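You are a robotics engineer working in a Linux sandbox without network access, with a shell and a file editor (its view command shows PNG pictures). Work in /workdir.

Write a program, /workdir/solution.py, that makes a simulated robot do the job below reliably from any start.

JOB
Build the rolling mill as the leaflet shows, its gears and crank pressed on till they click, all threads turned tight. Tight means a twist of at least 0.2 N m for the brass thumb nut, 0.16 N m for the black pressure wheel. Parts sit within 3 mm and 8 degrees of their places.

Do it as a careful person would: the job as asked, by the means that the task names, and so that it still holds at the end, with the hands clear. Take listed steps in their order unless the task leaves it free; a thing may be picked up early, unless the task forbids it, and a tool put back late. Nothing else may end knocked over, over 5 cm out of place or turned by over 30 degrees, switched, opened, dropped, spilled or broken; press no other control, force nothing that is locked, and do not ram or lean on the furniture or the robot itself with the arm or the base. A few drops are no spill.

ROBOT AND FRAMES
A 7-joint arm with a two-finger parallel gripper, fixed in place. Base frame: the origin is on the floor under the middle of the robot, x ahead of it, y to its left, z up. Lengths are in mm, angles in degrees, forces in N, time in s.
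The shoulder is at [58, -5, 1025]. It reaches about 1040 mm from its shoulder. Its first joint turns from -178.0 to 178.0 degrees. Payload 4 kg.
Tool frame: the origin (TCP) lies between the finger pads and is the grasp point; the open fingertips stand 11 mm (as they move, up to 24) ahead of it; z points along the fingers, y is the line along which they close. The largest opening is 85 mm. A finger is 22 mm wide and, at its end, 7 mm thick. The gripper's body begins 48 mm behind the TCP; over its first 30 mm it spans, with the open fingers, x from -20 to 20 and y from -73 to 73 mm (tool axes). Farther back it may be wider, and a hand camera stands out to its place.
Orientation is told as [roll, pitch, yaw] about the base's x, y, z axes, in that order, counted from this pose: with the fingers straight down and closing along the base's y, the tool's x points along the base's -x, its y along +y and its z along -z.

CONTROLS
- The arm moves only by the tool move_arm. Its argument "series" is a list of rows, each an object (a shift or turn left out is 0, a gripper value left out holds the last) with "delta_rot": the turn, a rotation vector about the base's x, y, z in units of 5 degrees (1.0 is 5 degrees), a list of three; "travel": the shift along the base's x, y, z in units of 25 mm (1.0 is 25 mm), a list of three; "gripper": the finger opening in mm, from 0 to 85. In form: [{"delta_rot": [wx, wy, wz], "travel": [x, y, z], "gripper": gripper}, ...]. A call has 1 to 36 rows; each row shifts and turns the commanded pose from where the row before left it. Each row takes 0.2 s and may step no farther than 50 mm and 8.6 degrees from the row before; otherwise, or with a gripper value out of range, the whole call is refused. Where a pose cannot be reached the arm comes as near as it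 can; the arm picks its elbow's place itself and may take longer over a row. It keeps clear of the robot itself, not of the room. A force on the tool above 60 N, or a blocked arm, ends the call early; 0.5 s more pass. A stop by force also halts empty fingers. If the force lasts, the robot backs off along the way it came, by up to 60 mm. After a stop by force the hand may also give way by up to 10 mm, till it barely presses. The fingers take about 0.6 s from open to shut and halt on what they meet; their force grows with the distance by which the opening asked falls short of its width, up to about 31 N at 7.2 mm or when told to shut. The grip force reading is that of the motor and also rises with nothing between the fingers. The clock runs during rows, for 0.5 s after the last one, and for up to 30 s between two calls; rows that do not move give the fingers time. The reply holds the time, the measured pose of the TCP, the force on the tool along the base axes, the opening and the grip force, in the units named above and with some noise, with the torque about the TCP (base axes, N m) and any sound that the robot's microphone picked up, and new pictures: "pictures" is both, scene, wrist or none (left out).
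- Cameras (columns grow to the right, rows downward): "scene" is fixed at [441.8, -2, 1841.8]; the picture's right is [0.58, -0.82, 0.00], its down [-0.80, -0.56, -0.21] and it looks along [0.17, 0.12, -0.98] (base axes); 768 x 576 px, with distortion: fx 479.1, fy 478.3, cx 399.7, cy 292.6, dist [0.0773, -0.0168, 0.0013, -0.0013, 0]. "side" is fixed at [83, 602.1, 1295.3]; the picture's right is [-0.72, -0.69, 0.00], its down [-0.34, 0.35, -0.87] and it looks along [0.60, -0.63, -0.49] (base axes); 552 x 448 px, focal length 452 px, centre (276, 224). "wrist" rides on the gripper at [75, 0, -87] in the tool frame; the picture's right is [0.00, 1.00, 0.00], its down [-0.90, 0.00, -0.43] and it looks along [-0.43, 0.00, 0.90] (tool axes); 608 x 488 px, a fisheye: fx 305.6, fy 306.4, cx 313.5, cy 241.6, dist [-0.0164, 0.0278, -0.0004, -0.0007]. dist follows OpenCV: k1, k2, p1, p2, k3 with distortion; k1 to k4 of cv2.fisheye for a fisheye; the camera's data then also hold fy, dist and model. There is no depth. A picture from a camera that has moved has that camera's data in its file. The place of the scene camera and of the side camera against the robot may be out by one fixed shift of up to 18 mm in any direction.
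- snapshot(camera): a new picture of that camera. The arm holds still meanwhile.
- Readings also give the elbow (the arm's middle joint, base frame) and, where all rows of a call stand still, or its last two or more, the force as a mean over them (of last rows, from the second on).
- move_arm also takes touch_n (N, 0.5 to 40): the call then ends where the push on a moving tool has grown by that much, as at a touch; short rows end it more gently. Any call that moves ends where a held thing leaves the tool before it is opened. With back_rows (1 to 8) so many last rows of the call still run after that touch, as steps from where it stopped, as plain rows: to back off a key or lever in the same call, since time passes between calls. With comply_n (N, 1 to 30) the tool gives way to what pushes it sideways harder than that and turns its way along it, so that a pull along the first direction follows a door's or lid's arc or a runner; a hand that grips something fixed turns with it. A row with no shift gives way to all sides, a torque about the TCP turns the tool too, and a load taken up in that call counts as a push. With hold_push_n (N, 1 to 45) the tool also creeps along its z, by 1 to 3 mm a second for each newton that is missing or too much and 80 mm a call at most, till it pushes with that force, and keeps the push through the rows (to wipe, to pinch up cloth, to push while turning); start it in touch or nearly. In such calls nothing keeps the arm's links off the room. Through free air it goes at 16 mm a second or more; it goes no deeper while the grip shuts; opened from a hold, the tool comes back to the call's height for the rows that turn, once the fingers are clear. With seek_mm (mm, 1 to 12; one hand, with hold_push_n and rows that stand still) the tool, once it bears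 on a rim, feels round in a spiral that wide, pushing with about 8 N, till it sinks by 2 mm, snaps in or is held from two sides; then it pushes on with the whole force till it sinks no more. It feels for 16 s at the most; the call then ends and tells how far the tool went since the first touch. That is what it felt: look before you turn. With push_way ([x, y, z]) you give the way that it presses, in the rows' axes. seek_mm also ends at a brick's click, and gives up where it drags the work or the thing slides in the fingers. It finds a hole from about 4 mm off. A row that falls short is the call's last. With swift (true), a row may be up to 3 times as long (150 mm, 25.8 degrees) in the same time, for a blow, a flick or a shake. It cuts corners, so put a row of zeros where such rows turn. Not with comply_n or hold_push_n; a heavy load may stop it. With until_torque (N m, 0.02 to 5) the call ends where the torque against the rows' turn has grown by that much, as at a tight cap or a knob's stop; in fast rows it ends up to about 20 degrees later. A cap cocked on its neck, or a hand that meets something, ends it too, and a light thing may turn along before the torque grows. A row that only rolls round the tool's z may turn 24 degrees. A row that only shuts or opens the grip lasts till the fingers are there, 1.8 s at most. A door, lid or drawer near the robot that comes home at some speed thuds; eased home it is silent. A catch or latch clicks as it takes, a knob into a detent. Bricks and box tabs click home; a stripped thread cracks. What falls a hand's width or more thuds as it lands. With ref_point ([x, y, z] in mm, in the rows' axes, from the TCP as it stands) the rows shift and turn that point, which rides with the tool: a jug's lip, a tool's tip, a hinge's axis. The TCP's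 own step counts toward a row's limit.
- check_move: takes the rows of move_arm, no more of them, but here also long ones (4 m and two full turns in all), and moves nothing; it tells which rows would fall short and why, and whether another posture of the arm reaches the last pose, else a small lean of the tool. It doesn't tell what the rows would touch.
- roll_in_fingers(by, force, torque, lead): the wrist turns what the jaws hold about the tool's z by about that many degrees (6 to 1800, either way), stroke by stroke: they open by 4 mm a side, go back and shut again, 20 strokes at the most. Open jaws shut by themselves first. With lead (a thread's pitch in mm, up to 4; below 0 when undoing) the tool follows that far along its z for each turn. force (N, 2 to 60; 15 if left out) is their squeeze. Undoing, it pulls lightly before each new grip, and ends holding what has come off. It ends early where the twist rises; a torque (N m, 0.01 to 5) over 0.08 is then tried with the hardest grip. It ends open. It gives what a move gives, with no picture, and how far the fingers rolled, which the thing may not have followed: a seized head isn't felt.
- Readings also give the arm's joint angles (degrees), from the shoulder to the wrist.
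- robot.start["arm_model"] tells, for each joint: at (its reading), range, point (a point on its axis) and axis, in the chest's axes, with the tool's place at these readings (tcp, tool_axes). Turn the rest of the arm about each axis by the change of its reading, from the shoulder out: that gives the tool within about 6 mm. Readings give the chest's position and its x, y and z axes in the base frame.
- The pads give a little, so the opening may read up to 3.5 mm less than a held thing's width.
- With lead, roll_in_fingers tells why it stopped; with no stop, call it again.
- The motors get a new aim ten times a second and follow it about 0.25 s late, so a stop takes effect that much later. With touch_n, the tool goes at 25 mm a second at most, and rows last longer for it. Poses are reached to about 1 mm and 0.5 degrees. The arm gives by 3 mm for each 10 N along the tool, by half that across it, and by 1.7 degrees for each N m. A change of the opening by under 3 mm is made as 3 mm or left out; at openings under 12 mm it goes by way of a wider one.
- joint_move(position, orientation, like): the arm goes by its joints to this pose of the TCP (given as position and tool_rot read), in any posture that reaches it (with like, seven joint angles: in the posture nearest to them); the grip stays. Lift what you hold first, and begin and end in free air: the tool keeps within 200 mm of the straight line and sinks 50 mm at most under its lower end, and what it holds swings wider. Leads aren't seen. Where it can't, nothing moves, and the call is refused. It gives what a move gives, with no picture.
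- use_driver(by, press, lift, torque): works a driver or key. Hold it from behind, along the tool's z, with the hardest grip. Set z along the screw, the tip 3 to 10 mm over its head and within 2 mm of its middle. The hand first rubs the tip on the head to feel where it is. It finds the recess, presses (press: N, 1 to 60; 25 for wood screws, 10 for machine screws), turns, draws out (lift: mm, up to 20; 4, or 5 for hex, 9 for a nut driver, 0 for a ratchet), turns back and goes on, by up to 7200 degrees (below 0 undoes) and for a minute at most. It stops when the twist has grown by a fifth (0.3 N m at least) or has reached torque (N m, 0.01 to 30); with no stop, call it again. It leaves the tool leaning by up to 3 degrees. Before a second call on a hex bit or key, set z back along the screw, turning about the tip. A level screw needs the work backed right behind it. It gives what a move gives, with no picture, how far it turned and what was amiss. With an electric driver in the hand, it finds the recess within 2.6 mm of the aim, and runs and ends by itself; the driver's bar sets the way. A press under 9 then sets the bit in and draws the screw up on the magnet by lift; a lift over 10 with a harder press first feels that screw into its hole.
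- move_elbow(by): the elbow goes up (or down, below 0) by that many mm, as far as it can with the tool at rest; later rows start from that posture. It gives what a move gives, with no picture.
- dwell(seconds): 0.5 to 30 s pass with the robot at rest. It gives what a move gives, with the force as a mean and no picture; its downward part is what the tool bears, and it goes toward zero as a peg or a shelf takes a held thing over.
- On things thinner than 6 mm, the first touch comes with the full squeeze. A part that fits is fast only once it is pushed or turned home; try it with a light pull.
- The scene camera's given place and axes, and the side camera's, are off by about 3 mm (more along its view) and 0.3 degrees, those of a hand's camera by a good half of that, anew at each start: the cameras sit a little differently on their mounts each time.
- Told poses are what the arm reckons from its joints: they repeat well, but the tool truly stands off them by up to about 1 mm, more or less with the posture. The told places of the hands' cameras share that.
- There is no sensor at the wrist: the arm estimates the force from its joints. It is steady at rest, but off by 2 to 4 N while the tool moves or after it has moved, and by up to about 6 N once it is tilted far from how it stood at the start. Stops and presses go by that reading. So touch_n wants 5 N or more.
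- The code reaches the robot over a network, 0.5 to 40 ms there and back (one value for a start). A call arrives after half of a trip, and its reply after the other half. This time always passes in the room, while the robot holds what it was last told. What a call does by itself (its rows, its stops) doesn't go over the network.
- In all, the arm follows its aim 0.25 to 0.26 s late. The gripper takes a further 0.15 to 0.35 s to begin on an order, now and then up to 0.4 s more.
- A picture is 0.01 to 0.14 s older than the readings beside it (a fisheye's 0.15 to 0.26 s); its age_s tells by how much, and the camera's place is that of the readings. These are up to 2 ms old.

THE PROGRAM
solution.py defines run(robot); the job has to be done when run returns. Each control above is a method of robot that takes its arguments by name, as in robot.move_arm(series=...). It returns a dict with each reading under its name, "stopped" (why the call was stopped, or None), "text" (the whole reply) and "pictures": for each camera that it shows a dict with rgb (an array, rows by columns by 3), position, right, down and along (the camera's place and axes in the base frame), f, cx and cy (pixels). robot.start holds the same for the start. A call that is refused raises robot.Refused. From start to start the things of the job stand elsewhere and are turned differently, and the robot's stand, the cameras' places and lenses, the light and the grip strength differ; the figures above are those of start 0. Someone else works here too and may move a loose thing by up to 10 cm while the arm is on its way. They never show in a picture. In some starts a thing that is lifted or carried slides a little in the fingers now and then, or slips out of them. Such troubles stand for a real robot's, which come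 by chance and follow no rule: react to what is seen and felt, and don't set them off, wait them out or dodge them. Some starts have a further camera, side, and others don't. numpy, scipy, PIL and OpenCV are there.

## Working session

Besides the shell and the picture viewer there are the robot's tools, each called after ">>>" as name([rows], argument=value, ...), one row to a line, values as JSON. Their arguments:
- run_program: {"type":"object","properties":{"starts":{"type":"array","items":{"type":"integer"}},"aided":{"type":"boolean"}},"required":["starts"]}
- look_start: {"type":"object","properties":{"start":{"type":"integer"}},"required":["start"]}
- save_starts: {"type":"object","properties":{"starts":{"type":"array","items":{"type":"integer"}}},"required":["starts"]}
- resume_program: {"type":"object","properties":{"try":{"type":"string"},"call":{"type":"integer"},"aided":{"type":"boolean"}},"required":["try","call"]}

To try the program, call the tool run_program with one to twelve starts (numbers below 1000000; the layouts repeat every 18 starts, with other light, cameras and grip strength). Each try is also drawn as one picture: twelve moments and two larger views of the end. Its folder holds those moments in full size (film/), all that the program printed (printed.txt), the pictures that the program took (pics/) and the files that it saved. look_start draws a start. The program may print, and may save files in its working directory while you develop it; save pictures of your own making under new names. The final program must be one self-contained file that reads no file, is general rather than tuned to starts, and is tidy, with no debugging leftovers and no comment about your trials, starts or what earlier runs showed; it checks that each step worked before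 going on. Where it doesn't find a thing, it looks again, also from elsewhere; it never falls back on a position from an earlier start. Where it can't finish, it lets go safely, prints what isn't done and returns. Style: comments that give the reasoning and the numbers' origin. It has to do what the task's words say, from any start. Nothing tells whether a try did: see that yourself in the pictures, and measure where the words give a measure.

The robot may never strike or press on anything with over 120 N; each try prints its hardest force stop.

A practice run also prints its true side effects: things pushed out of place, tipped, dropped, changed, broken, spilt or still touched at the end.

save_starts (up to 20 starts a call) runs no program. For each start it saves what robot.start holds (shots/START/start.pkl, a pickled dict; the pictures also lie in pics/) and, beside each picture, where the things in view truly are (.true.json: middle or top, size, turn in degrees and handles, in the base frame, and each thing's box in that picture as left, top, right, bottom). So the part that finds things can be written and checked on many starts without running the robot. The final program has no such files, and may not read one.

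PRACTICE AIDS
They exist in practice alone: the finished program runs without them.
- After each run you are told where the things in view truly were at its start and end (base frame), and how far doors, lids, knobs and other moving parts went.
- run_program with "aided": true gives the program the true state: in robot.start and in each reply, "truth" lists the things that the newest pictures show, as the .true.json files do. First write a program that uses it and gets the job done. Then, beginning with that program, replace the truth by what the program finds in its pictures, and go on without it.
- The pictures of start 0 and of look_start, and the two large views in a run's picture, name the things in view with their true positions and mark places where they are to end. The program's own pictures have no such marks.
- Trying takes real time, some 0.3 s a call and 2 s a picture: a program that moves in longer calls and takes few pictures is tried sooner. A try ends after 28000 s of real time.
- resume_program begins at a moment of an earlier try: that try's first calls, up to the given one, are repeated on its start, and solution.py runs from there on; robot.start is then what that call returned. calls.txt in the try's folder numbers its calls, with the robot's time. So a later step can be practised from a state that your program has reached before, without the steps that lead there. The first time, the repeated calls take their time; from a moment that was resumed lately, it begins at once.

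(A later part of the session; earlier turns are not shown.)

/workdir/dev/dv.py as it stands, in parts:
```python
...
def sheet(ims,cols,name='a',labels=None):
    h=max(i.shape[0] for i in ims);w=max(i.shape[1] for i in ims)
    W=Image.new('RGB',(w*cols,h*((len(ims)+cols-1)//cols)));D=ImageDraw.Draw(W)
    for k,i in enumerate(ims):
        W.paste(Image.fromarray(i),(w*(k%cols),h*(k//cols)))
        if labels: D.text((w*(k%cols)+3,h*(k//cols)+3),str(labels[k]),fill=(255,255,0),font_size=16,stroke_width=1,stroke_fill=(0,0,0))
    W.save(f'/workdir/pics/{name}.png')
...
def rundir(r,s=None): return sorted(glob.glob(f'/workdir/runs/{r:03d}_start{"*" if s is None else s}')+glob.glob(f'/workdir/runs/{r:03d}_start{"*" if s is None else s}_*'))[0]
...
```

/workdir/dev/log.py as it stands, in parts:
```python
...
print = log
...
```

```bash
cd /workdir; sed -n 271,530p src/70_builder.py; cat dev/log.py dev/ck.py dev/drop.py dev/build.sh
```

```text
        arm = self.arm
        if self.held and not arm.empty():
            arm.move(shift(self.way_out) @ arm.aim, pace=15)
            if not arm.empty():
                return self.set_down(self.held.pose)
        if self.held:
            self.lose(self.held, arm.place)
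            self.held = None
        elif arm.reply["gripper_force"] > 3 and arm.opening > 3:
            arm.move(grip=arm.opening + PLAY, rest=2)
        arm.move(arm.within_reach(shift(0, 0, 40) @ arm.aim), pace=15)

    # ---- putting in

    def sag(self, view):
        """By how far the held part has slid down in the fingers: the shift that best lays the
        edges it showed as they shut on those that it shows now."""
        first, shape = self.first_sight, self.held.shape
        pose, down = first.tool @ self.in_hand, unit(-view.tool[2, :3] * [1, 0, 1])
        pixels = np.argwhere(grow(first.cover(shape, pose), 3) & ~grow(~first.open_pixels, 2))[:, ::-1]
        edges = apply(pose, visible_edges(first, shape, pose)[:, :3])
        if len(pixels) < 300 or not len(edges):
            return 0
        depths = norm(edges - first.eye)[KDTree(first.project(edges)).query(pixels)[1]]
        points = apply(inv(first.tool), first.eye + first.rays(pixels) * depths[:, None])
        before = np.ravel([sample(edge_map, pixels) for edge_map in first.edge_maps])
        likeness = []
        for sag in range(15):
            moved = view.project(apply(view.tool, points + sag * down))
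            now = np.ravel([sample(edge_map, moved) for edge_map in view.edge_maps])
            likeness.append(unit(before - before.mean()) @ unit(now - now.mean()))
        return int(np.argmax(likeness)) if max(likeness) > likeness[0] + 0.05 else 0

    def aim_at(self, target):
        """Brings the part to just before its place (mill axes) and sights the two together.
        Returns the tool's pose that puts it there, and by how far the part hangs lower than that."""
        arm, bench, thing = self.arm, self.bench, self.held
        back = APPROACH[thing.kind]
        hover = bench.mill @ shift(back + 8 * unit(back)) @ target @ inv(self.in_hand)
        there = norm(hover[:3, 3] - arm.place) < norm(back) + 15
        view = arm.look(*[hover] if there else self.way_to(hover), pace=CARRY)
        mill, score = fit_pose([view], FRAME, bench.mill, [1, 1, 0, 0, 0, 0],
                               bench.solids(thing)[1:] + [(thing.shape, view.tool @ self.in_hand)])
        print('frame', (inv(bench.mill) @ mill)[:3, 3], round(score, 2)) #DEV
        if thing.kind not in PRESSED and score > 0.4 and norm((mill - bench.mill)[:3, 3]) < 1.5:
            bench.mill = between(bench.mill, mill, 0.4)
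        dump_hand(self, view, 'hover') #DEV
        return bench.mill @ target @ inv(self.in_hand), self.sag(view)

    def put_in(self, target):
        """Slides the held part into its place, feeling round for the way in if it meets a rim."""
        arm, kind = self.arm, self.held.kind
        way = self.bench.mill[:3, :3] @ unit(APPROACH[kind])
        # Push fits take up to 24 N.
        for seek, push in ((3, 24), (5, 32)):
            tool, sag = self.aim_at(target)
            if sag: print('SLID', kind.name, round(sag, 1)) #DEV
            self.way_out = way * norm(APPROACH[kind])
            arm.go(shift(self.way_out + sag * Z) @ tool, rest=2)
            # A part that sags meets its seat early; a block meets nothing but the slot's rim.
            early = 0 if kind in SLOTTED else sag
            for _ in range(3):
                short = arm.feel(shift(way * ((tool - arm.aim)[:3, 3] @ way - 0.5)) @ arm.aim) - 0.5
                print('   short', round(short, 1)); tr(self, self.held, 1) #DEV
                if arm.empty():
                    raise Trouble(f"the {kind.name} left the fingers")
                if kind not in PRESSED and short < early + 2.5:
                    return
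                arm.move(rest=4, hold_push_n=push if kind in PRESSED else 8, seek_mm=seek, push_way=(-way).tolist())
                left = (arm.place - tool[:3, 3]) @ way
                print('   left', round(left, 1), inv(self.bench.mill)[:3, :3] @ (arm.place - tool[:3, 3])) #DEV
                # No rim is nearer to its seat than 7 mm.
                if arm.clicked() if kind in PRESSED else left < (1 if kind in SLOTTED else early + 4.5):
                    return
                if not 0 < left < short - 2:
                    break
        raise Trouble(f"the {kind.name} does not go in")

    def check(self, thing):
        """Makes sure that a part sits where it was put. From aslant, a wrong height shows as a shift."""
        bench = self.bench
        for views in self.look_round(thing, 3):
            pose, edges = fit_pose(views, thing.shape, thing.pose, [2, 2, 0, 0, 0, 4], bench.solids(thing))
            shares = [bench.presence(view, thing) for view in views]
            print('CHECK', thing.kind.name, views[-1].n, [s and round(float(s), 2) for s in shares], inv(bench.mill)[:3, :3] @ (pose - thing.pose)[:3, 3], round(thing.kind.turned(pose, thing.pose), 1), round(edges, 2)); tr(self, thing) #DEV
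            if (np.mean([share for share in shares if share is not None] or [0]) > 0.5
                    and edges > 0.4 * thing.kind.sharpness and thing.is_at(pose, 2.5)):
                return
        self.lose(thing, thing.middle)
        raise Trouble(f"the {thing.kind.name} does not sit right")

    def tighten(self, thing, seat):
        """Screws home a part that stands on its thread. One that binds early is backed off once."""
        arm, seat = self.arm, self.bench.mill @ seat
        travel, height, torque = THREADS[thing.kind]
        home, left = arm.stance(apply(seat, height * Z)), (thing.pose - seat)[2, 3]
        arm.go(*self.way_to(shift(0, 0, left + 20) @ home), grip=38, rest=2)
        stopped = "" if arm.feel(shift(0, 0, left) @ home) < 3 else "in the way"
        margin = 1.4
        for second_try in (False, True):
            while not stopped and margin > 1:
                # The fingers creep up from stroke to stroke.
                arm.move(at(arm.aim, home[:3, 3] + max(left, 0) * Z), touch_n=10)
                rolled, stopped = arm.roll(900, lead=PITCH, torque=margin * torque)
                left -= PITCH * rolled / 360
                # Where it should be home, weak fingers slip before they reach so much more than is asked.
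                margin -= 0.12 * (left < 0 or rolled < 360)
            tight = "torque" in stopped and left < 2 and "crack" not in arm.sounds
            if tight or second_try or "twist" not in stopped:
                break
            arm.roll(-min(900, 360 * abs(travel - left) / PITCH + 90), lead=-PITCH, force=40)
            arm.move(grip=38, rest=2)
            left, stopped = min(travel, left + 2.5 * PITCH), ""
        print('   turns', (travel - left) / PITCH, margin, stopped) #DEV
        arm.move(grip=38)
        arm.rise_and_untwist(home[2, 3] + travel + 45)
        if not tight:
            self.lose(thing, thing.middle)
            raise Trouble(f"the {thing.kind.name} did not come tight")
        thing.pose = seat

    def build_in(self, thing, to, seat):
        """Takes the held part to the pose where it is let go in the mill."""
        arm, bench, kind = self.arm, self.bench, thing.kind
        target = inv(bench.mill) @ to
        try:
            self.put_in(target)
        except Trouble:
            # A part that slips out right over its place may well have dropped into it.
            if not arm.empty() or kind in PRESSED or norm((arm.pose @ self.in_hand - to)[:2, 3]) > 10:
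                raise
        self.let_go(bench.mill @ (target if kind in THREADS else seat), bench.mill[:3, :3] @ unit(APPROACH[kind]))
        thing.loose = False
        self.check(thing)

    def make_fast(self, thing, seat):
        thing.loose = False
        if thing.kind in THREADS:
            self.tighten(thing, seat)
            self.check(thing)

    def hemmed_in(self, thing):
        """Whether the mill, as built by the time of a part's step, would keep the hand from it."""
        bench = self.bench
        step = max(k for k, (kind, _) in enumerate(STEPS) if kind is thing.kind)
        later = copy.copy(bench)
        later.things = [thing] + [Thing(kind, bench.mill @ seat) for kind, seat in STEPS[:step]]
        return Planner(self.arm, later).route(thing, bench.mill @ release_pose(*STEPS[step])).grip is None

    def make_room(self):
        """Moves aside the parts that lie so near the frame that they could not be taken later."""
        for thing in list(self.bench.things):
            near = thing.kind in PARTS and norm(thing.middle - self.bench.mill[:3, 3]) < 140
            if near and thing in self.bench.things and self.hemmed_in(thing):
                leg = self.planner.route(thing, None)
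                print('MAKE ROOM', thing.kind.name, leg.cost) #DEV
                try:
                    if leg.grip:
                        self.pick(leg, 30 * Z)
                        self.set_down(leg.to)
                except Trouble as trouble:
                    print('TROUBLE', trouble) #DEV
                    self.clear_up()

    def slide_tray(self, seat):
        """Slides the gears' empty tray aside, by the least that will do, if the crank would meet it."""
        bench = self.bench
        pockets = [pose[:3, 3] for shape, pose in bench.stands if shape is POCKET]
        if len(pockets) != 2:
            return
        pose = shift(*np.mean(pockets, 0)[:2], bench.level) @ turn(Z, heading(pockets[0] - pockets[1]))
        tray = Thing(TRAY, pose)
        bench.things.append(tray)
        bench.stands = [stand for stand in bench.stands if stand[0] is not POCKET]
        path = [bench.mill @ shift(x, 0, 0) @ seat for x in (0, 16, 32)]
        # The job lets other things end up to 50 mm from where they were.
        for far, bearing in itertools.product(range(0, 37, 4), (90, -90, 45, -45, 0)):
            offset = (bench.mill @ turn(Z, bearing))[:3, 0] * far
            goal = shift(offset) @ pose
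            if min(gap(TRAY.shape, goal, CRANK.shape, place) for place in path) > 5:
                if far == 0:
                    return
                leg = self.planner.route(tray, goal)
                if leg.last and self.planner.room(TRAY.shape, goal, tray) > 3:
                    print('TRAY', far, bearing, leg.cost, leg.grip.pose[:3, 2:]) #DEV
                    self.pick(leg, offset)
                    return self.let_go(goal, Z)

    def next_leg(self, kind, seat, shunned):
        """The best carry for one of the loose parts of a kind, or None if there is none."""
        things, goal = self.bench.loose(kind), self.bench.mill @ release_pose(kind, seat)
        legs = [self.planner.route(thing, goal, shunned) for thing in things]
        if not any(leg.grip for leg in legs):
            legs = [self.planner.fish_out(thing) for thing in things]
        return min((leg for leg in legs if leg.grip), key=lambda leg: leg.cost, default=None)

    def mount(self, kind, seat):
        """One step of the leaflet, taken up anew after each mishap."""
        arm, bench, shunned = self.arm, self.bench, []
        approach = bench.mill[:3, :3] @ APPROACH[kind]
        thread = (THREADS[kind][0] if kind in THREADS else 0) * Z
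        arm.sounds.clear()
        for _ in range(14):
            save_ck(self, kind.name) #DEV
            self.way_out = 30 * Z
            try:
                if bench.missing() != self.given_up or not bench.loose(kind):
                    self.find_missing()
                for thing in bench.loose(kind):
                    if thing.is_at(bench.mill @ seat, 3, thread) and (kind not in PRESSED or arm.clicked()):
                        return self.make_fast(thing, seat)
                if kind is CRANK:
                    self.slide_tray(seat)
                leg = self.next_leg(kind, seat, shunned)
                if leg is None:
                    break
                print('ROUTE', kind.name, round(leg.cost, 1), leg.last, 'w', leg.grip.width, leg.grip.pose[:3, 3], leg.grip.pose[:3, 2], 'gripcost %.2f' % leg.grip.cost, 'ROUGH' * leg.grip.rough) #DEV
                shunned.append(leg.grip)
                # One that is stuck on its way in is drawn back along that way.
                self.pick(leg, approach if leg.thing.is_at(bench.mill @ seat, 5, approach) else 30 * Z)
                if leg.last:
                    self.build_in(leg.thing, leg.to, seat)
                    return self.make_fast(leg.thing, seat)
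                self.set_down(leg.to)
                shunned.pop()
                if leg.grip.rough:
                    self.lose(leg.thing, leg.thing.middle)
            except Trouble as trouble:
                print('TROUBLE', trouble) #DEV
                self.clear_up()
        raise Trouble(f"the {kind.name} could not be brought to its place")

    def withdraw(self):
        """Takes the hand well clear of the work."""
        arm = self.arm
        if self.bench:
            arm.move(*self.way_to(arm.stance(apply(self.bench.mill, [0, -100, 330]))))


def run(robot):
    builder, to_do = Builder(robot), list(STEPS)
    try:
        builder.get_bearings()
        builder.make_room()
        while to_do:
            builder.mount(*to_do[0])
            to_do.pop(0)
        print("The mill is built.")
    except (Trouble, robot.Refused) as trouble:
        print(f"Stopped: {trouble}. Not mounted: {', '.join(kind.name for kind, _ in to_do)}.")
        builder.clear_up()
    builder.withdraw()

# ======== dev logging ========
import pickle, time, sys, builtins, traceback, os
np.set_printoptions(precision=2, suppress=True, linewidth=170)
cv2.setNumThreads(1)
_LOG = open('log.txt', 'w', buffering=1)
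def log(*a): builtins.print(*a, file=_LOG)
print = log
_STD = ('t','position','tool_rot','wrist_force','torque','opening','gripper_force','joint angles','elbow','chest position','chest axes',"joints allow a turn about the tool's z of",'mean force')
class Logged:
    def __init__(s, r): s.r = r; s.start = r.start; s.Refused = r.Refused; s.n = 0; s.t0 = time.time()
    def __getattr__(s, name):
        f = getattr(s.r, name)
        def g(**k):
            r = f(**k); s.n += 1
            a = {x: (len(y) if x == 'series' else np.round(y, 2).tolist() if not isinstance(y, (str,bool)) else y) for x, y in k.items()}
            if 'series' in k and 'gripper' in k['series'][0]: a['g'] = round(k['series'][0]['gripper'], 1)
            a = ' '.join(f'{x}={y}' for x, y in a.items()).replace('series=', 'n').replace('pictures=wrist','pic')
            if 'position' in r:
                ex = ' | '.join(l for l in r['text'].split('\n') if l.split(':')[0] not in _STD)
                log(f"  #{s.n+s.n0} t{r['t']:.0f} {name[:4]} {a} p{r['position']} F{np.round(r.get('mean force', r['wrist_force']),1).tolist()} T{r['torque']} o{r['opening']} g{r['gripper_force']} j{np.round(r['joint angles']).astype(int)[2:].tolist()}".replace(', ', ' '), ex)
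            elif name != 'snapshot': log(f'  #{s.n} {name}', r['text'][:300])
            return r
        return g
os.makedirs('v', exist_ok=True)
_VN = [0]
_vinit = View.__init__
def _vi(self, picture, tool=None, opening=None):
    _vinit(self, picture, tool, opening); _VN[0] += 1; self.n = _VN[0]
    p = dict(picture); p['rgb'] = cv2.imencode('.png', self.rgb)[1]
    pickle.dump((p, tool, opening), open(f'v/{self.n}.pkl', 'wb')); log(f'  view {self.n}')
View.__init__ = _vi

# ======== dev checkpoints ========
def save_ck(b, name):
    B = b.bench; n = b.robot.n + b.robot.n0
    pickle.dump(dict(mount=b.arm.mount, mill=B.mill, lo=B.area.lo, hi=B.area.hi, leaflet=B.leaflet, wood=B.wood, stands=[(s is POCKET, p) for s, p in B.stands],
        things=[(t.kind.name, t.pose, t.loose) for t in B.things], aim=b.arm.aim, last_seen=b.last_seen), open(f'ck{n}.pkl', 'wb'))
    np.save('mount.npy', b.arm.mount); log(f'== ck {n} {name} real {time.time()-b.robot.t0:.0f}s cpu {time.process_time():.0f}s')
def load_ck(b, d, n):
    import glob
    c = pickle.load(open(glob.glob(f'/workdir/runs/{d:03d}_*/ck{n}.pkl')[0] if isinstance(d, int) else f'/workdir/runs/{d}/ck{n}.pkl', 'rb')); K = {k.name: k for k in PARTS + (BLOCK, TRAY)}
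    b.arm.mount = c['mount']; B = b.bench = Bench(c['mill']); b.planner = Planner(b.arm, B); b.robot.n0 = n
    B.area.lo, B.area.hi, B.leaflet, B.wood = c['lo'], c['hi'], c['leaflet'], c['wood']
    B.stands = [(POCKET if k else CRADLE, p) for k, p in c['stands']]
    for name, pose, loose in c['things']:
        B.things.append(Thing(K[name], pose)); B.things[-1].loose = loose
    b.last_seen = c.get('last_seen'); np.save('mount.npy', b.arm.mount); b.arm.aim = c['aim']
Logged.n0 = 0
_TN = {'lower bearing': 'bronze', 'upper bearing': 'bronze', 'spacer': 'spacer', 'long roller': 'long', 'short roller': 'short', 'steel table': 'feed', 'top plate': 'bridge', 'thumb nut': 'nut', 'pressure wheel': 'pressure', 'centre gear': 'silver', 'crank': 'crank'}
def tr(b, thing, held=0):
    T = [t for t in b.arm.reply.get('truth') or [] if _TN.get(thing.kind.name, thing.kind.name) in t['name']]
    if not T: return
    pose = b.arm.pose @ b.in_hand if held else thing.pose; m = apply(pose, thing.shape.middle)
    t = min(T, key=lambda t: norm(m - t['centre'])); d = t['centre'] - m
    if norm(d) < 40: log('   TRUE-est', 'tool' if held else 'mill', inv(b.arm.pose if held else b.bench.mill)[:3, :3] @ d, 'yaw', round(wrap(t['yaw'] - heading(pose[:3, 0]), 90)), 'tilt', t['tilt'], 'est tilt', round(angle_between(Z, pose[:3, 2])))
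RESUME = None
def run(robot):
    robot = Logged(robot); b = Builder(robot)
    try:
        if RESUME: load_ck(b, *RESUME)
        else: b.get_bearings(); save_ck(b, "start"); b.make_room()
        for kind, seat in STEPS:
            if not any(t.kind is kind and not t.loose and norm((b.bench.mill @ seat - t.pose)[:3, 3]) < 10 for t in b.bench.things): b.mount(kind, seat)
        b.withdraw(); save_ck(b, 'end'); log('ALL DONE')
    except Exception as e:
        log('FAILED', traceback.format_exc()); builtins.print('FAILED', repr(e))
def dump_hand(b, view, tag):
    T = [t for t in b.arm.reply.get('truth') or []]
    pickle.dump(dict(n=view.n, tag=tag, kind=b.held.kind.name, in_hand=b.in_hand, truth=T, first=b.first_sight.n), open(f'h{view.n}.pkl', 'wb'))
    log('hand', tag, view.n); tr(b, b.held, 1)

# ======== dev: let parts go over the mill, to practise the recovery ========
_aim = Builder.aim_at
_st = {}
def aim_at(self, target):
    arm, bench, thing = self.arm, self.bench, self.held
    rng = _st.setdefault('rng', np.random.default_rng(int(abs(self.robot.start['pictures']['scene']['position'][0]) * 100)))
    key = (thing.kind.name, tuple(target[:2, 3].round(-1)))
    if key not in _st and bench.mill[1, 3] > -300:
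        _st[key] = 1
        if rng.random() < P_DROP:
            back = APPROACH[thing.kind]
            hover = bench.mill @ shift(back + 8 * unit(back)) @ target @ inv(self.in_hand)
            way = [arm.aim] + self.way_to(hover); fine = []
            far = rng.uniform(25, 85)
            for k, (a, b) in enumerate(zip(way, way[1:])):
                fine += [(k, between(a, b, f)) for f in np.linspace(0, 1, 6)[1:]]
            k, p = next((k, p) for k, p in fine if norm((p @ self.in_hand - bench.mill)[:2, 3]) < far or norm((p - hover)[:2, 3]) < 12)
            arm.go(*way[1:k + 1], p, pace=CARRY)
            log('DROP', thing.kind.name, apply(inv(bench.mill) @ arm.pose @ self.in_hand, thing.shape.middle))
            arm.go(grip=self.width + 14, rest=3); arm.go(shift(0, 0, 25) @ arm.aim); arm.go(grip=0, rest=4)
            self.lose(thing, arm.place); self.held = None
            raise _Dropped()
    return _aim(self, target)
class _Dropped(Exception): pass
_bi = Builder.build_in
def build_in(self, *a):
    try: return _bi(self, *a)
    except _Dropped: raise Trouble('dropped on purpose')
Builder.aim_at, Builder.build_in = aim_at, build_in
def make_fast(self, thing, seat): thing.loose = False
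Builder.make_fast = make_fast
P_DROP = 0.3
#!/bin/bash
# build.sh [extra files]: src -> dev/sol.py ; solution.py = src + extras
cd /workdir; cat src/*.py > dev/sol.py; cat src/*.py > solution.py
for f in "$@"; do cat dev/$f >> solution.py; done
```

```bash
cd /workdir; dev/sm.sh 023 | cut -c1-220 | sed -n 150,300p; cat dev/dv.py; cat dev/lg.sh dev/sm.sh
```

```text
EXAMINE upper bearing  1.6 [-178.1  -111.39   10.  ]
ROUTE upper bearing -0.4 False w 15.148166280602197  gripcost -0.40 ROUGH
EXAMINE upper bearing  1.61 [-177.88 -108.71   10.  ]
ROUTE upper bearing -0.4 False w 15.109989054539625  gripcost -0.40 ROUGH
EXAMINE upper bearing  1.62 [-177.97 -109.25   10.  ]
ROUTE upper bearing -0.4 False w 15.062892951425738  gripcost -0.40 ROUGH
EXAMINE upper bearing  1.6 [-177.73 -109.3    10.  ]
ROUTE upper bearing -0.4 False w 15.101568020250454  gripcost -0.40 ROUGH
EXAMINE upper bearing  1.59 [-178.54 -110.94   10.  ]
ROUTE upper bearing -0.4 False w 15.037835802227136  gripcost -0.40 ROUGH
EXAMINE upper bearing  1.63 [-177.9  -110.27   10.  ]
ROUTE upper bearing -0.4 False w 15.44532091774613  gripcost -0.39 ROUGH
EXAMINE upper bearing  1.62 [-178.26 -109.64   10.  ]
ROUTE upper bearing -0.4 False w 15.034495909253224  gripcost -0.40 ROUGH
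EXAMINE upper bearing  1.61 [-177.91 -109.81   10.  ]
ROUTE upper bearing -0.4 False w 15.137609918641004  gripcost -0.40 ROUGH
EXAMINE upper bearing  1.62 [-177.66 -109.32   10.  ]
ROUTE upper bearing -0.4 False w 15.036602554657208  gripcost -0.40 ROUGH
FAILED Traceback (most recent call last):
== 023_start30  g28.0  snaps 0 
DROP spacer [ 33.95 -62.25 153.4 ]
TROUBLE dropped on purpose
EXAMINE spacer  1.56 [ 49.46 -99.41   7.5 ]
EXAMINE crank  1.45 [ 112.93 -117.4     9.4 ]
ROUTE spacer 1.0 False w 34.78601003050528  gripcost 1.01 ROUGH
EXAMINE spacer  1.7 [349.3  -98.48   7.5 ]
FAILED Traceback (most recent call last):
== 023_start32  g36.0  snaps 0 
DROP spacer [-38.42 -11.64 178.84]
heard: thud
TROUBLE dropped on purpose
EXAMINE spacer  1.6 [-82.91  35.8   14.4 ]
DROP top plate [ 65.25  30.18 177.8 ]
TROUBLE dropped on purpose
EXAMINE top plate  1.78 [111.14 152.32  17.78]
FAILED Traceback (most recent call last):
== 023_start33  g40.2  snaps 0 
DROP lower bearing [-62.58  18.69 155.37]
TROUBLE dropped on purpose
EXAMINE lower bearing  1.69 [-87.14  31.68  10.  ]
TROUBLE a move ended early: stopped in row 7: the held thing left the tool; the commanded pose is now the measured one
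EXAMINE lower bearing  1.61 [-89.64  -4.93   7.5 ]
ROUTE lower bearing 0.3 False w 35.061535505813254  gripcost 0.27 ROUGH
heard: thud | stopped in row 15: the held thing left the tool; the commanded pose is now the measured one
TROUBLE a move ended early: stopped in row 15: the held thing left the tool; the commanded pose is now the measured one
EXAMINE lower bearing  1.55 [-40.54 135.8    7.5 ]
DROP long roller [-24.4    9.09 161.85]
TROUBLE dropped on purpose
EXAMINE long roller  0.46 [-13.07 -11.32  17.  ]
EXAMINE long roller  0.85 [11.99 -0.09 79.45]
EXAMINE long roller  0.83 [12.68 -0.16 80.25]
EXAMINE long roller  0.56 [232.55 333.9   17.  ]
EXAMINE long roller  0.21 [ -6.94 -51.14  22.  ]
EXAMINE long roller  0.19 [-11.18  30.89  45.57]
EXAMINE long roller  0.24 [-48.86  20.76  17.  ]
EXAMINE long roller  0.0 [-153.17  274.8    22.  ]
EXAMINE long roller  0.95 [117.71 254.62 211.  ]
EXAMINE long roller  1.42 [12.4  -0.26 80.55]
FAILED Traceback (most recent call last):
import pickle,glob
from sol import *
from PIL import Image, ImageDraw
from scipy.spatial import cKDTree
np.set_printoptions(precision=2, suppress=True, linewidth=170)
CAMT=np.eye(4);CAMT[:3,:3]=np.array([[0,1,0],unit([-.9031,0,-.4296]),unit([-.4296,0,.9031])]).T;CAMT[:3,3]=[75,0,-87]
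def sheet(ims,cols,name='a',labels=None):
    h=max(i.shape[0] for i in ims);w=max(i.shape[1] for i in ims)
    W=Image.new('RGB',(w*cols,h*((len(ims)+cols-1)//cols)));D=ImageDraw.Draw(W)
    for k,i in enumerate(ims):
        W.paste(Image.fromarray(i),(w*(k%cols),h*(k//cols)))
        if labels: D.text((w*(k%cols)+3,h*(k//cols)+3),str(labels[k]),fill=(255,255,0),font_size=16,stroke_width=1,stroke_fill=(0,0,0))
    W.save(f'/workdir/pics/{name}.png')
def oldviews(d):
    out={}
    for k,p in pickle.load(open(f'/workdir/runs/{d}/views.pkl','rb')).items():
        v=View(p)
        if v.fisheye: v.tool=v.told@inv(CAMT); v.opening=p['tool'][2] if 'tool' in p else 85.
        out[k]=v
    return out
def zoom(v,tgt,size,n=500,items=(),hand=True):
    d=np.asarray(tgt,float)-v.eye; L=norm(d); d/=L
    r=np.cross(d,Z)
    if norm(r)<0.2: r=-v.pose[:3,0]; r=r-d*(r@d)
    r=unit(r); dn=np.cross(d,r); g=(np.arange(n)-(n-1)/2)*size/n
    m=v.project(tgt+g[None,:,None]*r+g[:,None,None]*dn).astype(np.float32)
    im=cv2.remap(v.rgb,m,None,cv2.INTER_CUBIC)
    im=(255*np.clip(im*(235/np.percentile(im,99.5))/255,0,1)**0.7).astype(np.uint8)
    for k,(sh,po) in enumerate(items):
        q=apply(po,visible_edges(v,sh,po,[o for j,o in enumerate(items) if j!=k])[:,:3])-v.eye
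        for p in np.c_[q@r,q@dn]/(q@d)[:,None]*L*n/size+(n-1)/2:
            cv2.circle(im,tuple(int(round(c*16)) for c in p),14,[(255,0,0),(0,0,255),(255,0,255),(0,255,255)][k%4],-1,cv2.LINE_AA,4)
    return im
def fit_dims(views,build,dims,poses,spread,fixed=(),mount=None,iters=(3,2,1.5,1.5),hand=True,others=()):
    """views: list of (view, instance index). fits dims + poses (+ camera mount)"""
    dims=dict(dims);names=[k for k in dims if k not in fixed];free=np.flatnonzero(spread);poses=list(poses)
    N=len(names)+len(free)*len(poses)+(6 if mount is not None else 0)
    for reach in iters:
        sh=build(**dims);per=[build(**{**dims,k:dims[k]+.02}) for k in names];J=[];r=[];w=[]
        for v,i in views:
            if mount is not None: v.pose=v.told@nudge(np.eye(4),mount)
            po=poses[i];rows=visible_edges(v,sh,po,others);L=inv(v.pose)@po
            if len(rows)<8: continue
            px,nn=edge_pixels(v,rows,L);m,ww=nearest_edges(v,px,nn,reach);j=np.zeros((len(m),N));eye=apply(inv(po),v.eye)
            for k,s in enumerate(per):
                R2=np.vstack([s.edges]+[e for q in s.solids for e in q.outline(eye,s.step)])
                idx=cKDTree(R2*[1,1,1,5,5,5]).query(rows*[1,1,1,5,5,5])[1];d=R2[idx,:3]-rows[:,:3];d-=rows[:,3:]*(d*rows[:,3:]).sum(1)[:,None]
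                d[norm(d)>.07]=0
                j[:,k]=((v.lens(apply(L,rows[:,:3]+d))-px)*nn).sum(1)/.02
            for k,f in enumerate(free):
                j[:,len(names)+i*len(free)+k]=((v.lens(apply(inv(v.pose)@nudge(po,np.eye(6)[f]*.01),rows[:,:3]))-px)*nn).sum(1)/.01
            if mount is not None:
                for f in range(6): j[:,N-6+f]=((v.lens(apply(inv(v.told@nudge(np.eye(4),mount+np.eye(6)[f]*.01))@po,rows[:,:3]))-px)*nn).sum(1)/.01
            J.append(j);r.append(m);w.append(ww)
        J=np.vstack(J);r=np.hstack(r);w=np.hstack(w);s=np.zeros(N)
        for _ in range(6):
            W=w/(1+((r-J@s)/(.35*reach))**2);H=J.T@(W[:,None]*J)+np.eye(N)*.5;s=np.linalg.solve(H,J.T@(W*r))
        for k,nm in enumerate(names): dims[nm]+=s[k]
        for i in range(len(poses)):
            x=np.zeros(6);x[free]=s[len(names)+i*len(free):][:len(free)];poses[i]=nudge(poses[i],x)
        if mount is not None: mount=mount+s[-6:]
    sd=np.sqrt(np.diag(inv(H)))
    print(', '.join(f'{k}={dims[k]:.2f}'+(f'(±{sd[i]:.1f})' if sd[i]>.15 else '') for i,k in enumerate(names)),'| score %.2f'%np.mean(w*(np.abs(r-J@s)<1)),'rms %.2f'%np.sqrt(np.average((r-J@s)**2,weights=W)))
    for p in poses: print('  pose',p[:3,3],'yaw %.2f'%heading(p[:3,0]),p[:3,2])
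    if mount is not None: print('  mount',mount)
    return dims,poses,mount
def rundir(r,s=None): return sorted(glob.glob(f'/workdir/runs/{r:03d}_start{"*" if s is None else s}')+glob.glob(f'/workdir/runs/{r:03d}_start{"*" if s is None else s}_*'))[0]
def view(d,n,mount=None):
    import os
    p,tool,op=pickle.load(open(f'{d}/v/{n}.pkl','rb'));p['rgb']=cv2.imdecode(p['rgb'],1);v=View(p,tool,op);v.n=n
    if mount is None and os.path.exists(f'{d}/mount.npy'): mount=np.load(f'{d}/mount.npy')
    if mount is not None and v.fisheye: v.pose=v.told@mount if '/01[01]_'.replace('[01]',d.split('/0')[-1][1]) in d and d.split('/0')[-1][:2] in ('10','11') else v.tool@mount
    return v
def defaults(f):
    import inspect
    return {k:float(p.default) for k,p in inspect.signature(f).parameters.items()}
def sdir(s): return rundir(10 if s<6 else 11,s)
def ortho(B,vs,sc=1.25,lab=True):
    g=np.stack(np.meshgrid(np.arange(-400,600,sc),np.arange(380,-280,-sc),8),-1)[:,:,0];P=apply(B.mill,g);out=np.zeros(g.shape,np.uint8);best=np.full(g.shape[:2],1e9)
    for v in vs:
        px=v.project(P).astype(np.float32);ok=cv2.remap((v.open_pixels&~v.cover(FRAME,B.mill)).astype(np.uint8),px,None,0)>0
        d=np.where(ok,norm(P-v.eye),1e9);m=d<best;best[m]=d[m];out[m]=cv2.remap(v.rgb,px,None,1)[m]
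    f=lambda p:((apply(inv(B.mill),p)[...,:2]-[-400,380])*[1,-1]/sc).astype(int)
    for t in B.things:
        for q in f(apply(t.pose,t.shape.points[::3])): cv2.circle(out,tuple(q.tolist()),0,(0,255,255))
        cv2.putText(out,t.kind.name[:5],tuple((f(t.middle)+[-15,-16]).tolist()),0,.38,(255,255,255),1,16)
    lo,hi=B.area.lo,B.area.hi;cv2.polylines(out,[f(apply(B.mill,[[lo[0],lo[1],0],[hi[0],lo[1],0],[hi[0],hi[1],0],[lo[0],hi[1],0]]))],1,(255,0,0));cv2.polylines(out,[f(apply(B.leaflet,[[-210,0,0],[210,0,0]]))],0,(255,0,0),2)
    return out
KINDS={k.name:k for k in PARTS+(BLOCK,TRAY)}
def layout(s):
    m,lo,hi,lf,th=pickle.load(open(f'/workdir/dev/layout{s}.pkl','rb'));B=Bench(m);B.area.lo,B.area.hi,B.leaflet=lo,hi,lf;B.things=[Thing(KINDS[n],p) for n,p in th];return B
def sviews(s): d=sdir(s);return [view(d,n) for n in range(3,len(glob.glob(d+'/v/*'))+1)]
class FakeRobot:
    def __init__(s,n=0): s.start=pickle.load(open(f'/workdir/shots/{n}/start.pkl','rb'))
def ckbench(d,n):
    c=pickle.load(open(f'{d}/ck{n}.pkl','rb'));B=Bench(c['mill']);B.area.lo,B.area.hi,B.leaflet,B.wood=c['lo'],c['hi'],c['leaflet'],c['wood']
    B.stands=[(POCKET if k else CRADLE,p) for k,p in c['stands']]
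    for name,pose,loose in c['things']: B.things.append(Thing(KINDS[name],pose));B.things[-1].loose=loose
    return B
PAL=np.array([[0,160,0],[255,0,0],[0,0,0],[150,200,255],[255,255,0],[255,130,0],[255,255,255],[120,100,80],[160,0,160]],np.uint8)
import re
def examines(d):
    """(kind, views, point, bench) for each EXAMINE in a log"""
    out=[];ck=None;L=open(d+'/log.txt').read().split('\n')
    first=int([l for l in L if l.startswith('== ck')][0].split()[2])
    for l in L:
        if l.startswith('== ck'): ck=int(l.split()[2])
        m=re.match(r'EXAMINE (.*?) (\[.*?\]) (\[.*?\]) ',l)
        if m:
            B=ckbench(d,ck or first);k=KINDS[m[1]];p=np.array(eval(m[3]))
            B.things=[t for t in B.things if not(t.kind is k and norm(t.middle-p)<25)]
            out.append((k,eval(m[2]),p,B))
    return out
_TN = {'lower bearing': 'bronze', 'upper bearing': 'bronze', 'spacer': 'spacer', 'long roller': 'long', 'short roller': 'short', 'steel table': 'feed', 'top plate': 'bridge', 'thumb nut': 'nut', 'pressure wheel': 'pressure', 'centre gear': 'silver', 'crank': 'crank'}
def hands(d):
    H={h['n']:h for h in (pickle.load(open(f,'rb')) for f in glob.glob(d+'/h*.pkl'))}
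    for n in sorted(H):
        h=H[n]
        if h['tag']=='grip': continue
        k=KINDS[h['kind']];a,b=view(d,h['first']),view(d,n);I=H[h['first']]['in_hand'];e=[]
        for hh,v in ((H[h['first']],a),(h,b)):
            m=apply(v.tool@I,k.shape.middle);T=[t for t in hh['truth'] if _TN.get(k.name,k.name) in t['name'] and norm(m-t['centre'])<20]
            e.append((inv(v.tool)[:3,:3]@(T[0]['centre']-m),wrap(T[0]['tilt']-angle_between(Z,(v.tool@I)[:3,2]),180)) if T else None)
        yield k,a,b,I,e
#!/bin/bash
cat /workdir/runs/$1*/log.txt | grep -v "way h" | sed 's/the force on the tool changed.*/TOUCH/; s/ T\[[^]]*\]//; s/; the commanded pose is now the measured one//' | cut -c1-${2:-260}
#!/bin/bash
for d in /workdir/runs/$1*; do echo "== $(basename $d) $(grep -o ' g[0-9][0-9]\.[0-9]' $d/log.txt | sed -n 8p) $(grep 'ck.*end' $d/log.txt | cut -c4-) snaps $(grep -c snap $d/log.txt) $(grep '  turns' $d/log.txt | awk '{printf "%.1f ",$2}')"; grep -E "TROUBLE|thud|ROOM|EXAMINE|FAILED|Error|crack|SLID|DROP|ROUGH|TRAY" $d/log.txt | sed 's/.*heard/heard/; s/\[[0-9., -]*\] \[[0-9., -]*\]//' | cut -c1-${2:-130}; done
```

```bash
cd /workdir; dev/lg.sh 023_start25 200 | tail -45; ls runs/023_start25 runs/023_start25/film
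```

```text
  #225 t597 move n3 p[75.4 -561.9 805.0] F[-0.9 0.3 -0.7] o45.6 g0.1 j[25 82 -29 55 -75] 
ROUTE crank 13.1 False w 15.6 [39.    0.   42.46] [ 0.  0. -1.] gripcost 0.00 
  #226 t606 move n20 pic g=31.6 p[-36.9 -384.4 813.9] F[0.7 -0.4 0.1] o31.6 g0.0 j[-2 114 2 34 29] 
  view 89
seen 89 [-0.15  0.12  0.  ] [0.25] 0.72 0.9772727272727273
   audit []
  #227 t608 move n7 g=31.6 p[-19.7 -476.2 813.8] F[-0.3 1.0 -0.6] o31.6 g0.1 j[-1 97 1 43 26] 
  #228 t611 move n3 touch_n=7 p[-19.7 -476.1 782.2] F[-0.2 0.7 -0.3] o31.6 g0.1 j[0 98 1 39 26] 
  #229 t612 move n4 pic g=0.0 p[-19.7 -476.3 782.4] F[-0.2 0.7 0.4] o15.6 g38.6 j[-1 98 0 40 26] 
  view 90
hand grip 90
  #230 t614 move n3 p[-19.6 -475.7 812.2] F[0.7 0.7 -1.1] o15.6 g38.4 j[-2 97 1 44 26] 
  #231 t616 move n11 p[-27.2 -420.5 802.1] F[-0.5 0.6 -0.4] o15.6 g38.7 j[8 109 -8 36 0] 
  #232 t618 move n3 touch_n=7 p[-26.8 -421.1 782.6] F[0.3 1.6 2.7] o15.6 g39.5 j[8 109 -9 33 0] 
  #233 t620 move n3 g=21.6 p[-26.6 -421.0 781.3] F[-0.0 1.4 2.1] o21.2 g0.0 j[8 109 -9 33 0] 
  #234 t621 move n3 p[-27.2 -421.5 821.1] F[-0.6 1.9 -1.6] o21.2 g0.1 j[8 108 -7 39 -2] 
== ck 234 crank real 831s cpu 84s
ROUTE crank 8.9 True w 19.8 [-9.23  2.47 25.16] [ 0.74 -0.2  -0.64] gripcost 1.14 
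  #235 t623 move n8 pic g=35.8 p[0.7 -334.0 813.9] F[-0.1 1.1 0.7] o36.0 g0.1 j[5 125 -5 28 6] 
  view 91
seen 91 [-0.09  0.41  0.  ] [-0.09] 0.71 0.9136363636363637
   audit []
  #236 t629 move n26 g=35.8 p[11.2 -390.8 813.9] F[0.2 0.4 -1.1] o36.0 g0.1 j[25 129 71 34 16] 
  #237 t632 move n4 touch_n=7 p[10.9 -391.0 765.4] F[0.9 -0.0 -0.4] o36.0 g0.1 j[26 128 77 29 5] 
  #238 t634 move n4 pic g=0.0 p[11.0 -391.1 765.0] F[0.9 0.4 -0.9] o20.1 g38.8 j[26 128 77 29 5] 
  view 92
hand grip 92
  #239 t635 move n3 p[11.1 -391.1 795.2] F[0.2 -0.3 -3.2] o20.1 g38.5 j[25 128 73 32 12] 
  #240 t640 move n23 pic p[81.7 -532.2 802.2] F[-1.2 1.1 -0.8] o20.1 g39.1 j[-26 65 -13 75 102] 
  view 93
frame [0.3  0.08 0.  ] 0.62
hand hover 93
  #241 t642 move n3 p[89.8 -531.9 802.5] F[-0.1 0.7 -1.0] o20.1 g39.2 j[-26 66 -13 74 101] 
  #242 t643 move n3 touch_n=7 p[113.9 -532.4 802.8] F[-3.1 -0.3 0.9] o20.1 g39.0 j[-27 68 -14 72 100] heard: snap
   short -0.2
  #243 t660 move n5 hold_push_n=24 seek_mm=3 push_way=[1.0 -0.0 -0.0] p[114.3 -532.9 803.2] F[-8.4 1.0 -0.7] o19.6 g39.1 j[-26 65 -14 75 98] the tool went since the first touch: [0.4, -0.5, 0.4]
   left -0.6 [-0.6   0.65  0.89]
  #244 t662 move n3 g=26.1 p[114.3 -532.7 803.1] F[-1.4 0.9 -0.3] o26.4 g0.1 j[-26 65 -14 75 98] 
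  #245 t664 move n3 p[79.1 -533.5 804.8] F[0.5 0.5 -0.7] o26.4 g0.1 j[-26 64 -13 77 101] 
  #246 t667 move n13 pic g=85.0 p[67.4 -434.1 821.2] F[0.7 1.7 0.6] o85.2 g0.0 j[-9 120 8 19 90] 
  view 94
CHECK crank 94 [0.94] [1.36 0.14 0.  ] 0.3 0.64
  #247 t670 move n14 p[207.1 -429.4 1069.2] F[-1.9 0.9 -0.6] o85.2 g0.1 j[7 78 -2 83 2] 
== ck 247 end real 903s cpu 85s
ALL DONE
runs/023_start25:
calls.txt
ck106.pkl
ck117.pkl
ck128.pkl
ck139.pkl
ck150.pkl
ck161.pkl
ck172.pkl
ck18.pkl
ck183.pkl
ck194.pkl
ck206.pkl
ck218.pkl
ck234.pkl
ck247.pkl
ck29.pkl
ck40.pkl
ck51.pkl
ck62.pkl
ck73.pkl
ck84.pkl
ck95.pkl
film
film.png
h16.pkl
h17.pkl
h20.pkl
h21.pkl
h24.pkl
h25.pkl
h28.pkl
h29.pkl
h32.pkl
h33.pkl
h36.pkl
h37.pkl
h40.pkl
h41.pkl
h44.pkl
h45.pkl
h48.pkl
h49.pkl
h52.pkl
h53.pkl
h56.pkl
h57.pkl
h60.pkl
h61.pkl
h64.pkl
h65.pkl
h68.pkl
h69.pkl
h72.pkl
h73.pkl
h76.pkl
h77.pkl
h80.pkl
h81.pkl
h84.pkl
h85.pkl
h88.pkl
h90.pkl
h92.pkl
h93.pkl
log.txt
mount.npy
pics
printed.txt
solution.py
v

runs/023_start25/film:
00_0s.png
01_28s.png
02_59s.png
03_98s.png
04_127s.png
05_164s.png
06_222s.png
07_278s.png
08_347s.png
09_439s.png
10_546s.png
11_670s.png
```

```bash
cd /workdir; for s in 18 19 20 22 24 28 30 32 33; do echo "=== $s"; tail -22 runs/023_start$s/log.txt | grep -v "^  File\|^    \|Traceback\|^$" | cut -c1-230 | tail -7; done
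```

```text
=== 18
  #176 t556 move n4 pic g=85.0 p[1001.0 115.6 954.8] F[1.6 -0.4 -3.3] T[-0.05 -0.25 0.21] o85.2 g0.1 j[10 22 -12 38 3] 
  view 95
  #177 t557 move n4 pic g=85.0 p[1001.8 115.8 955.1] F[0.7 -0.3 -2.6] T[-0.15 -0.27 0.1] o85.2 g0.1 j[10 20 -12 39 3] 
  view 96
   make_out long roller [(1.1, 65, 70), (0.11, 0, 22), (0.09, 0, 17)]
EXAMINE long roller [94, 95, 96] [1190.4194701626457, 136.97122725877782, 757.6832192447007] 1.1 [333.43 375.33  69.59]
<run_path>.Trouble: the long roller could not be brought to its place
=== 19
   audit []
  #447 t1276 move n6 g=58.3 p[635.9 31.1 812.6] F[1.2 1.4 1.3] T[-0.23 0.0 -0.15] o58.2 g0.0 j[53 77 -47 68 -46] 
  #448 t1278 move n3 touch_n=7 p[635.4 31.3 777.5] F[1.4 0.4 1.1] T[-0.11 -0.03 -0.01] o58.2 g0.1 j[51 78 -48 64 -45] 
  #449 t1279 move n4 pic g=0.0 p[635.6 31.0 777.1] F[1.7 0.6 1.6] T[-0.36 0.12 -0.14] o29.4 g0.1 j[50 78 -48 64 -45] stopped in row 3: the held thing left the tool; the commanded pose is now the measured one
TROUBLE a move ended early: stopped in row 3: the held thing left the tool; the commanded pose is now the measured one
  #450 t1280 move n3 p[635.4 31.0 816.8] F[0.4 1.0 -1.0] T[-0.45 -0.13 -0.15] o8.0 g37.7 j[52 77 -46 68 -47] 
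<run_path>.Trouble: the centre gear could not be brought to its place
=== 20
  #150 t428 move n8 pic g=85.0 p[692.6 191.8 954.9] F[1.2 0.7 -0.1] T[-0.09 0.03 0.09] o85.1 g0.0 j[44 48 -35 84 16] 
  view 71
   audit []
  #151 t430 move n8 pic g=85.0 p[565.0 311.7 955.1] F[-1.5 1.6 0.8] T[-0.24 -0.3 -0.12] o85.1 g0.2 j[42 69 -30 74 20] 
  view 72
   audit []
<run_path>.Trouble: the long roller could not be brought to its place
=== 22
  #238 t679 move n17 pic g=85.0 p[656.2 159.4 955.3] F[0.1 -1.2 -1.0] T[0.47 0.11 0.02] o85.3 g0.1 j[35 62 -26 75 15] 
  view 130
   audit []
  #239 t681 move n8 pic g=85.0 p[527.8 277.7 955.1] F[-0.3 -0.5 -1.2] T[0.19 0.1 0.02] o85.3 g0.1 j[33 81 -21 66 16] 
  view 131
   audit []
<run_path>.Trouble: the upper bearing could not be brought to its place
=== 24
  #202 t700 move n10 pic g=85.0 p[331.3 305.7 816.9] F[1.7 -0.4 1.0] T[-0.06 0.29 -0.11] o85.3 g0.1 j[-33 111 30 40 -41] 
  view 138
  #203 t704 move n17 pic g=85.0 p[346.0 252.8 815.0] F[2.1 -0.6 1.1] T[-0.01 0.46 0.06] o85.3 g0.0 j[-8 117 7 33 -103] 
  view 139
   make_out short roller [(0.19, 136, 100), (0.17, 0, 17), (0.1, 0, 22)]
EXAMINE short roller [137, 138, 139] [444.6983279491783, 271.30615398493364, 747.2832192447006] 0.19 [-67.16  12.5   99.6 ]
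<run_path>.Trouble: the short roller could not be brought to its place
=== 28
   TRUE-est tool [ 0.43  0.26 -0.41] yaw 0 tilt 180 est tilt 0
  #290 t785 move n3 p[307.9 356.5 795.3] F[-0.9 0.1 1.1] T[0.08 -0.06 0.06] o14.7 g37.5 j[44 109 -42 45 14] 
  #291 t787 move n7 p[307.2 356.5 786.0] F[0.5 -0.3 1.3] T[0.13 0.05 0.13] o14.7 g37.5 j[44 109 -43 45 14] 
  #292 t788 move n3 touch_n=7 p[307.7 356.3 765.8] F[0.2 -1.7 5.2] T[0.2 0.06 0.03] o14.7 g38.2 j[42 110 -46 42 16] 
  #293 t790 move n3 g=20.7 p[307.7 356.2 765.8] F[0.4 -0.6 1.9] T[0.24 0.05 0.02] o20.5 g0.2 j[42 110 -46 42 16] 
  #294 t792 move n3 p[307.2 357.0 805.0] F[0.2 -0.9 1.3] T[0.12 0.02 0.11] o20.5 g0.0 j[45 108 -40 47 12] 
<run_path>.Trouble: the upper bearing could not be brought to its place
=== 30
  #131 t363 move n3 g=21.1 p[580.9 13.9 878.6] F[-1.0 -0.4 -2.5] T[0.14 -0.13 0.04] o20.8 g0.0 j[15 86 -11 58 7] 
  #132 t364 move n3 p[580.8 13.9 918.3] F[-0.6 1.1 -0.9] T[-0.19 -0.02 0.16] o20.8 g0.0 j[16 82 -11 64 7] 
  #133 t366 move n8 pic g=85.0 p[506.5 -58.8 839.5] F[-0.9 -0.2 -1.2] T[-0.11 -0.18 0.23] o85.3 g0.0 j[14 103 -12 45 20] 
  view 57
CHECK spacer 57 [1.0] [-0.05 -0.44  0.  ] 1.1 0.79
== ck 133 short roller real 511s cpu 59s
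<run_path>.Trouble: the short roller could not be brought to its place
=== 32
  view 69
  #170 t446 move n31 pic g=85.0 p[669.3 179.2 880.1] F[-2.1 0.9 -0.6] T[-0.2 -0.04 -0.37] o85.1 g0.0 j[-7 89 8 28 -93] 
  view 70
   make_out top plate [(1.78, 153, 18), (0.54, 0, 18), (0.51, 0, 18), (0.49, 0, 18)]
EXAMINE top plate [68, 69, 70] [708.7852346401493, 217.98371289688504, 757.7832192447005] 1.78 [111.14 152.32  17.78]
   TRUE-est mill [ 0.15  0.6  -0.56] yaw 0 tilt 153 est tilt 153
<run_path>.Trouble: the top plate could not be brought to its place
=== 33
  #152 t470 move n18 pic g=85.0 p[390.1 331.3 904.9] F[-0.9 -0.4 1.2] T[0.13 0.09 0.3] o85.1 g0.0 j[43 96 -26 61 24] 
  view 90
  #153 t472 move n6 pic g=85.0 p[436.8 275.5 868.8] F[-0.5 -0.3 0.2] T[0.09 -0.03 0.42] o85.1 g0.1 j[39 111 -36 38 43] 
  view 91
   make_out long roller [(1.42, 117, 81), (0.43, 0, 17), (0.41, 0, 17), (0.36, 0, 22), (0.35, 0, 17)]
EXAMINE long roller [89, 90, 91] [443.8373174176709, 382.19543737456814, 845.4832192447009] 1.42 [12.4  -0.26 80.55]
<run_path>.Trouble: the long roller could not be brought to its place
```

```bash
cd /workdir/dev; ./build.sh log.py ck.py; cat > q.py <<'E'
from dv import *
import sys
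ims=[];lab=[]
for s in (18,19,20,22,24,28,30,32,33):
    d=rundir(23,s)
    f=sorted(glob.glob(d+'/film/*'))[-1]
    im=np.array(Image.open(f).convert('RGB')); print(im.shape); ims.append(cv2.resize(im,(640,480)));lab.append(s)
sheet(ims,3,labels=lab)
E
python3 q.py; for s in 18 20 22 24 33; do echo == $s; grep -E "^EXAMINE|DROP" ../runs/023_start$s/log.txt | sed 's/\[[0-9.-]*\.[0-9]*, [^]]*\]//' | tail -12 | cut -c1-120; done
```

```text
(400, 640, 3)
(400, 640, 3)
(400, 640, 3)
(400, 640, 3)
(400, 640, 3)
(400, 640, 3)
(400, 640, 3)
(400, 640, 3)
(400, 640, 3)
== 18
EXAMINE lower bearing [39, 40, 41]  1.65 [132.77  16.38   7.5 ]
EXAMINE lower bearing [46, 47, 48]  1.66 [ 265.46 -169.6     7.5 ]
DROP long roller [-19.49   7.9  162.33]
EXAMINE long roller [62, 63, 64]  0.74 [ 7.64 -1.71 79.34]
EXAMINE long roller [65, 66, 67]  0.88 [ 7.51  1.08 75.86]
EXAMINE long roller [69, 70, 71]  0.52 [-1.52 -0.01 90.13]
EXAMINE long roller [73, 74, 75]  0.0 [-237.8   317.52   22.  ]
EXAMINE long roller [77, 78, 79]  0.32 [-4.25 -0.47 92.7 ]
EXAMINE long roller [83, 84, 85]  0.54 [11.77 -0.11 79.66]
EXAMINE long roller [86, 87, 88]  0.9 [ 2.78  0.44 57.44]
EXAMINE long roller [91, 92, 93]  0.24 [-27.14  26.37  51.16]
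EXAMINE long roller [94, 95, 96]  1.1 [333.43 375.33  69.59]
== 20
DROP lower bearing [-30.56  55.88 155.7 ]
EXAMINE lower bearing [19, 20, 21]  1.7 [48.15 91.36  7.5 ]
DROP lower bearing [-40.94  41.25 154.6 ]
EXAMINE lower bearing [34, 35, 36]  1.72 [10.83 89.87 10.  ]
DROP long roller [-41.23  -1.45 161.99]
EXAMINE long roller [51, 52, 53]  0.4 [121.68 159.53  76.72]
EXAMINE long roller [54, 55, 56]  0.98 [-94.99 -55.86  17.88]
EXAMINE long roller [59, 60, 61]  0.0 [-309.5   263.62   22.  ]
EXAMINE long roller [63, 64, 65]  0.0 [ 83.06 321.3   22.  ]
== 22
DROP lower bearing [-48.8    6.34 155.6 ]
EXAMINE lower bearing [19, 20, 21]  1.66 [-136.84  101.83    7.5 ]
EXAMINE lower bearing [30, 31, 32]  1.56 [-42.01  -1.78 114.74]
DROP long roller [-51.67   0.45 161.57]
EXAMINE long roller [47, 48, 49]  0.06 [139.74  99.46  22.  ]
EXAMINE long roller [50, 51, 52]  1.53 [-172.34   15.13   17.  ]
EXAMINE long roller [57, 58, 59]  1.47 [265.07 193.46  17.  ]
DROP upper bearing [-39.85 -31.79 169.5 ]
EXAMINE upper bearing [94, 95, 96]  1.62 [ -40.73 -203.5    10.  ]
EXAMINE upper bearing [107, 108, 109]  0.61 [-7.65 18.28 39.22]
EXAMINE upper bearing [118, 119, 120]  0.62 [270.49  13.56   7.5 ]
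EXAMINE upper bearing [127, 128, 129]  0.41 [168.16 -44.05   7.5 ]
== 24
EXAMINE short roller [94, 95, 96]  0.0 [-186.81  290.43   22.  ]
EXAMINE short roller [97, 98, 99]  0.61 [ -8.73   8.82 106.3 ]
EXAMINE short roller [101, 102, 103]  0.28 [-18.62  34.66  17.  ]
EXAMINE short roller [105, 106, 107]  0.23 [-11.8    4.32 141.92]
EXAMINE upper bearing [109, 110, 111]  1.51 [-119.13   44.25   10.  ]
EXAMINE short roller [113, 114, 115]  0.34 [-13.88   4.44 118.02]
EXAMINE short roller [117, 118, 119]  0.24 [59.83 20.98 22.  ]
EXAMINE short roller [122, 123, 124]  0.18 [-13.83  47.13  17.  ]
EXAMINE short roller [126, 127, 128]  0.21 [-80.37 183.92  22.  ]
EXAMINE short roller [130, 131, 132]  0.0 [-168.5   275.35   22.  ]
EXAMINE short roller [134, 135, 136]  0.15 [ -8.71 -44.08  22.  ]
EXAMINE short roller [137, 138, 139]  0.19 [-67.16  12.5   99.6 ]
== 33
EXAMINE lower bearing [37, 38, 39]  1.55 [-40.54 135.8    7.5 ]
DROP long roller [-24.4    9.09 161.85]
EXAMINE long roller [52, 53, 54]  0.46 [-13.07 -11.32  17.  ]
EXAMINE long roller [55, 56, 57]  0.85 [11.99 -0.09 79.45]
EXAMINE long roller [59, 60, 61]  0.83 [12.68 -0.16 80.25]
EXAMINE long roller [63, 64, 65]  0.56 [232.55 333.9   17.  ]
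EXAMINE long roller [70, 71, 72]  0.21 [ -6.94 -51.14  22.  ]
EXAMINE long roller [74, 75, 76]  0.19 [-11.18  30.89  45.57]
EXAMINE long roller [78, 79, 80]  0.24 [-48.86  20.76  17.  ]
EXAMINE long roller [82, 83, 84]  0.0 [-153.17  274.8    22.  ]
EXAMINE long roller [86, 87, 88]  0.95 [117.71 254.62 211.  ]
EXAMINE long roller [89, 90, 91]  1.42 [12.4  -0.26 80.55]
```

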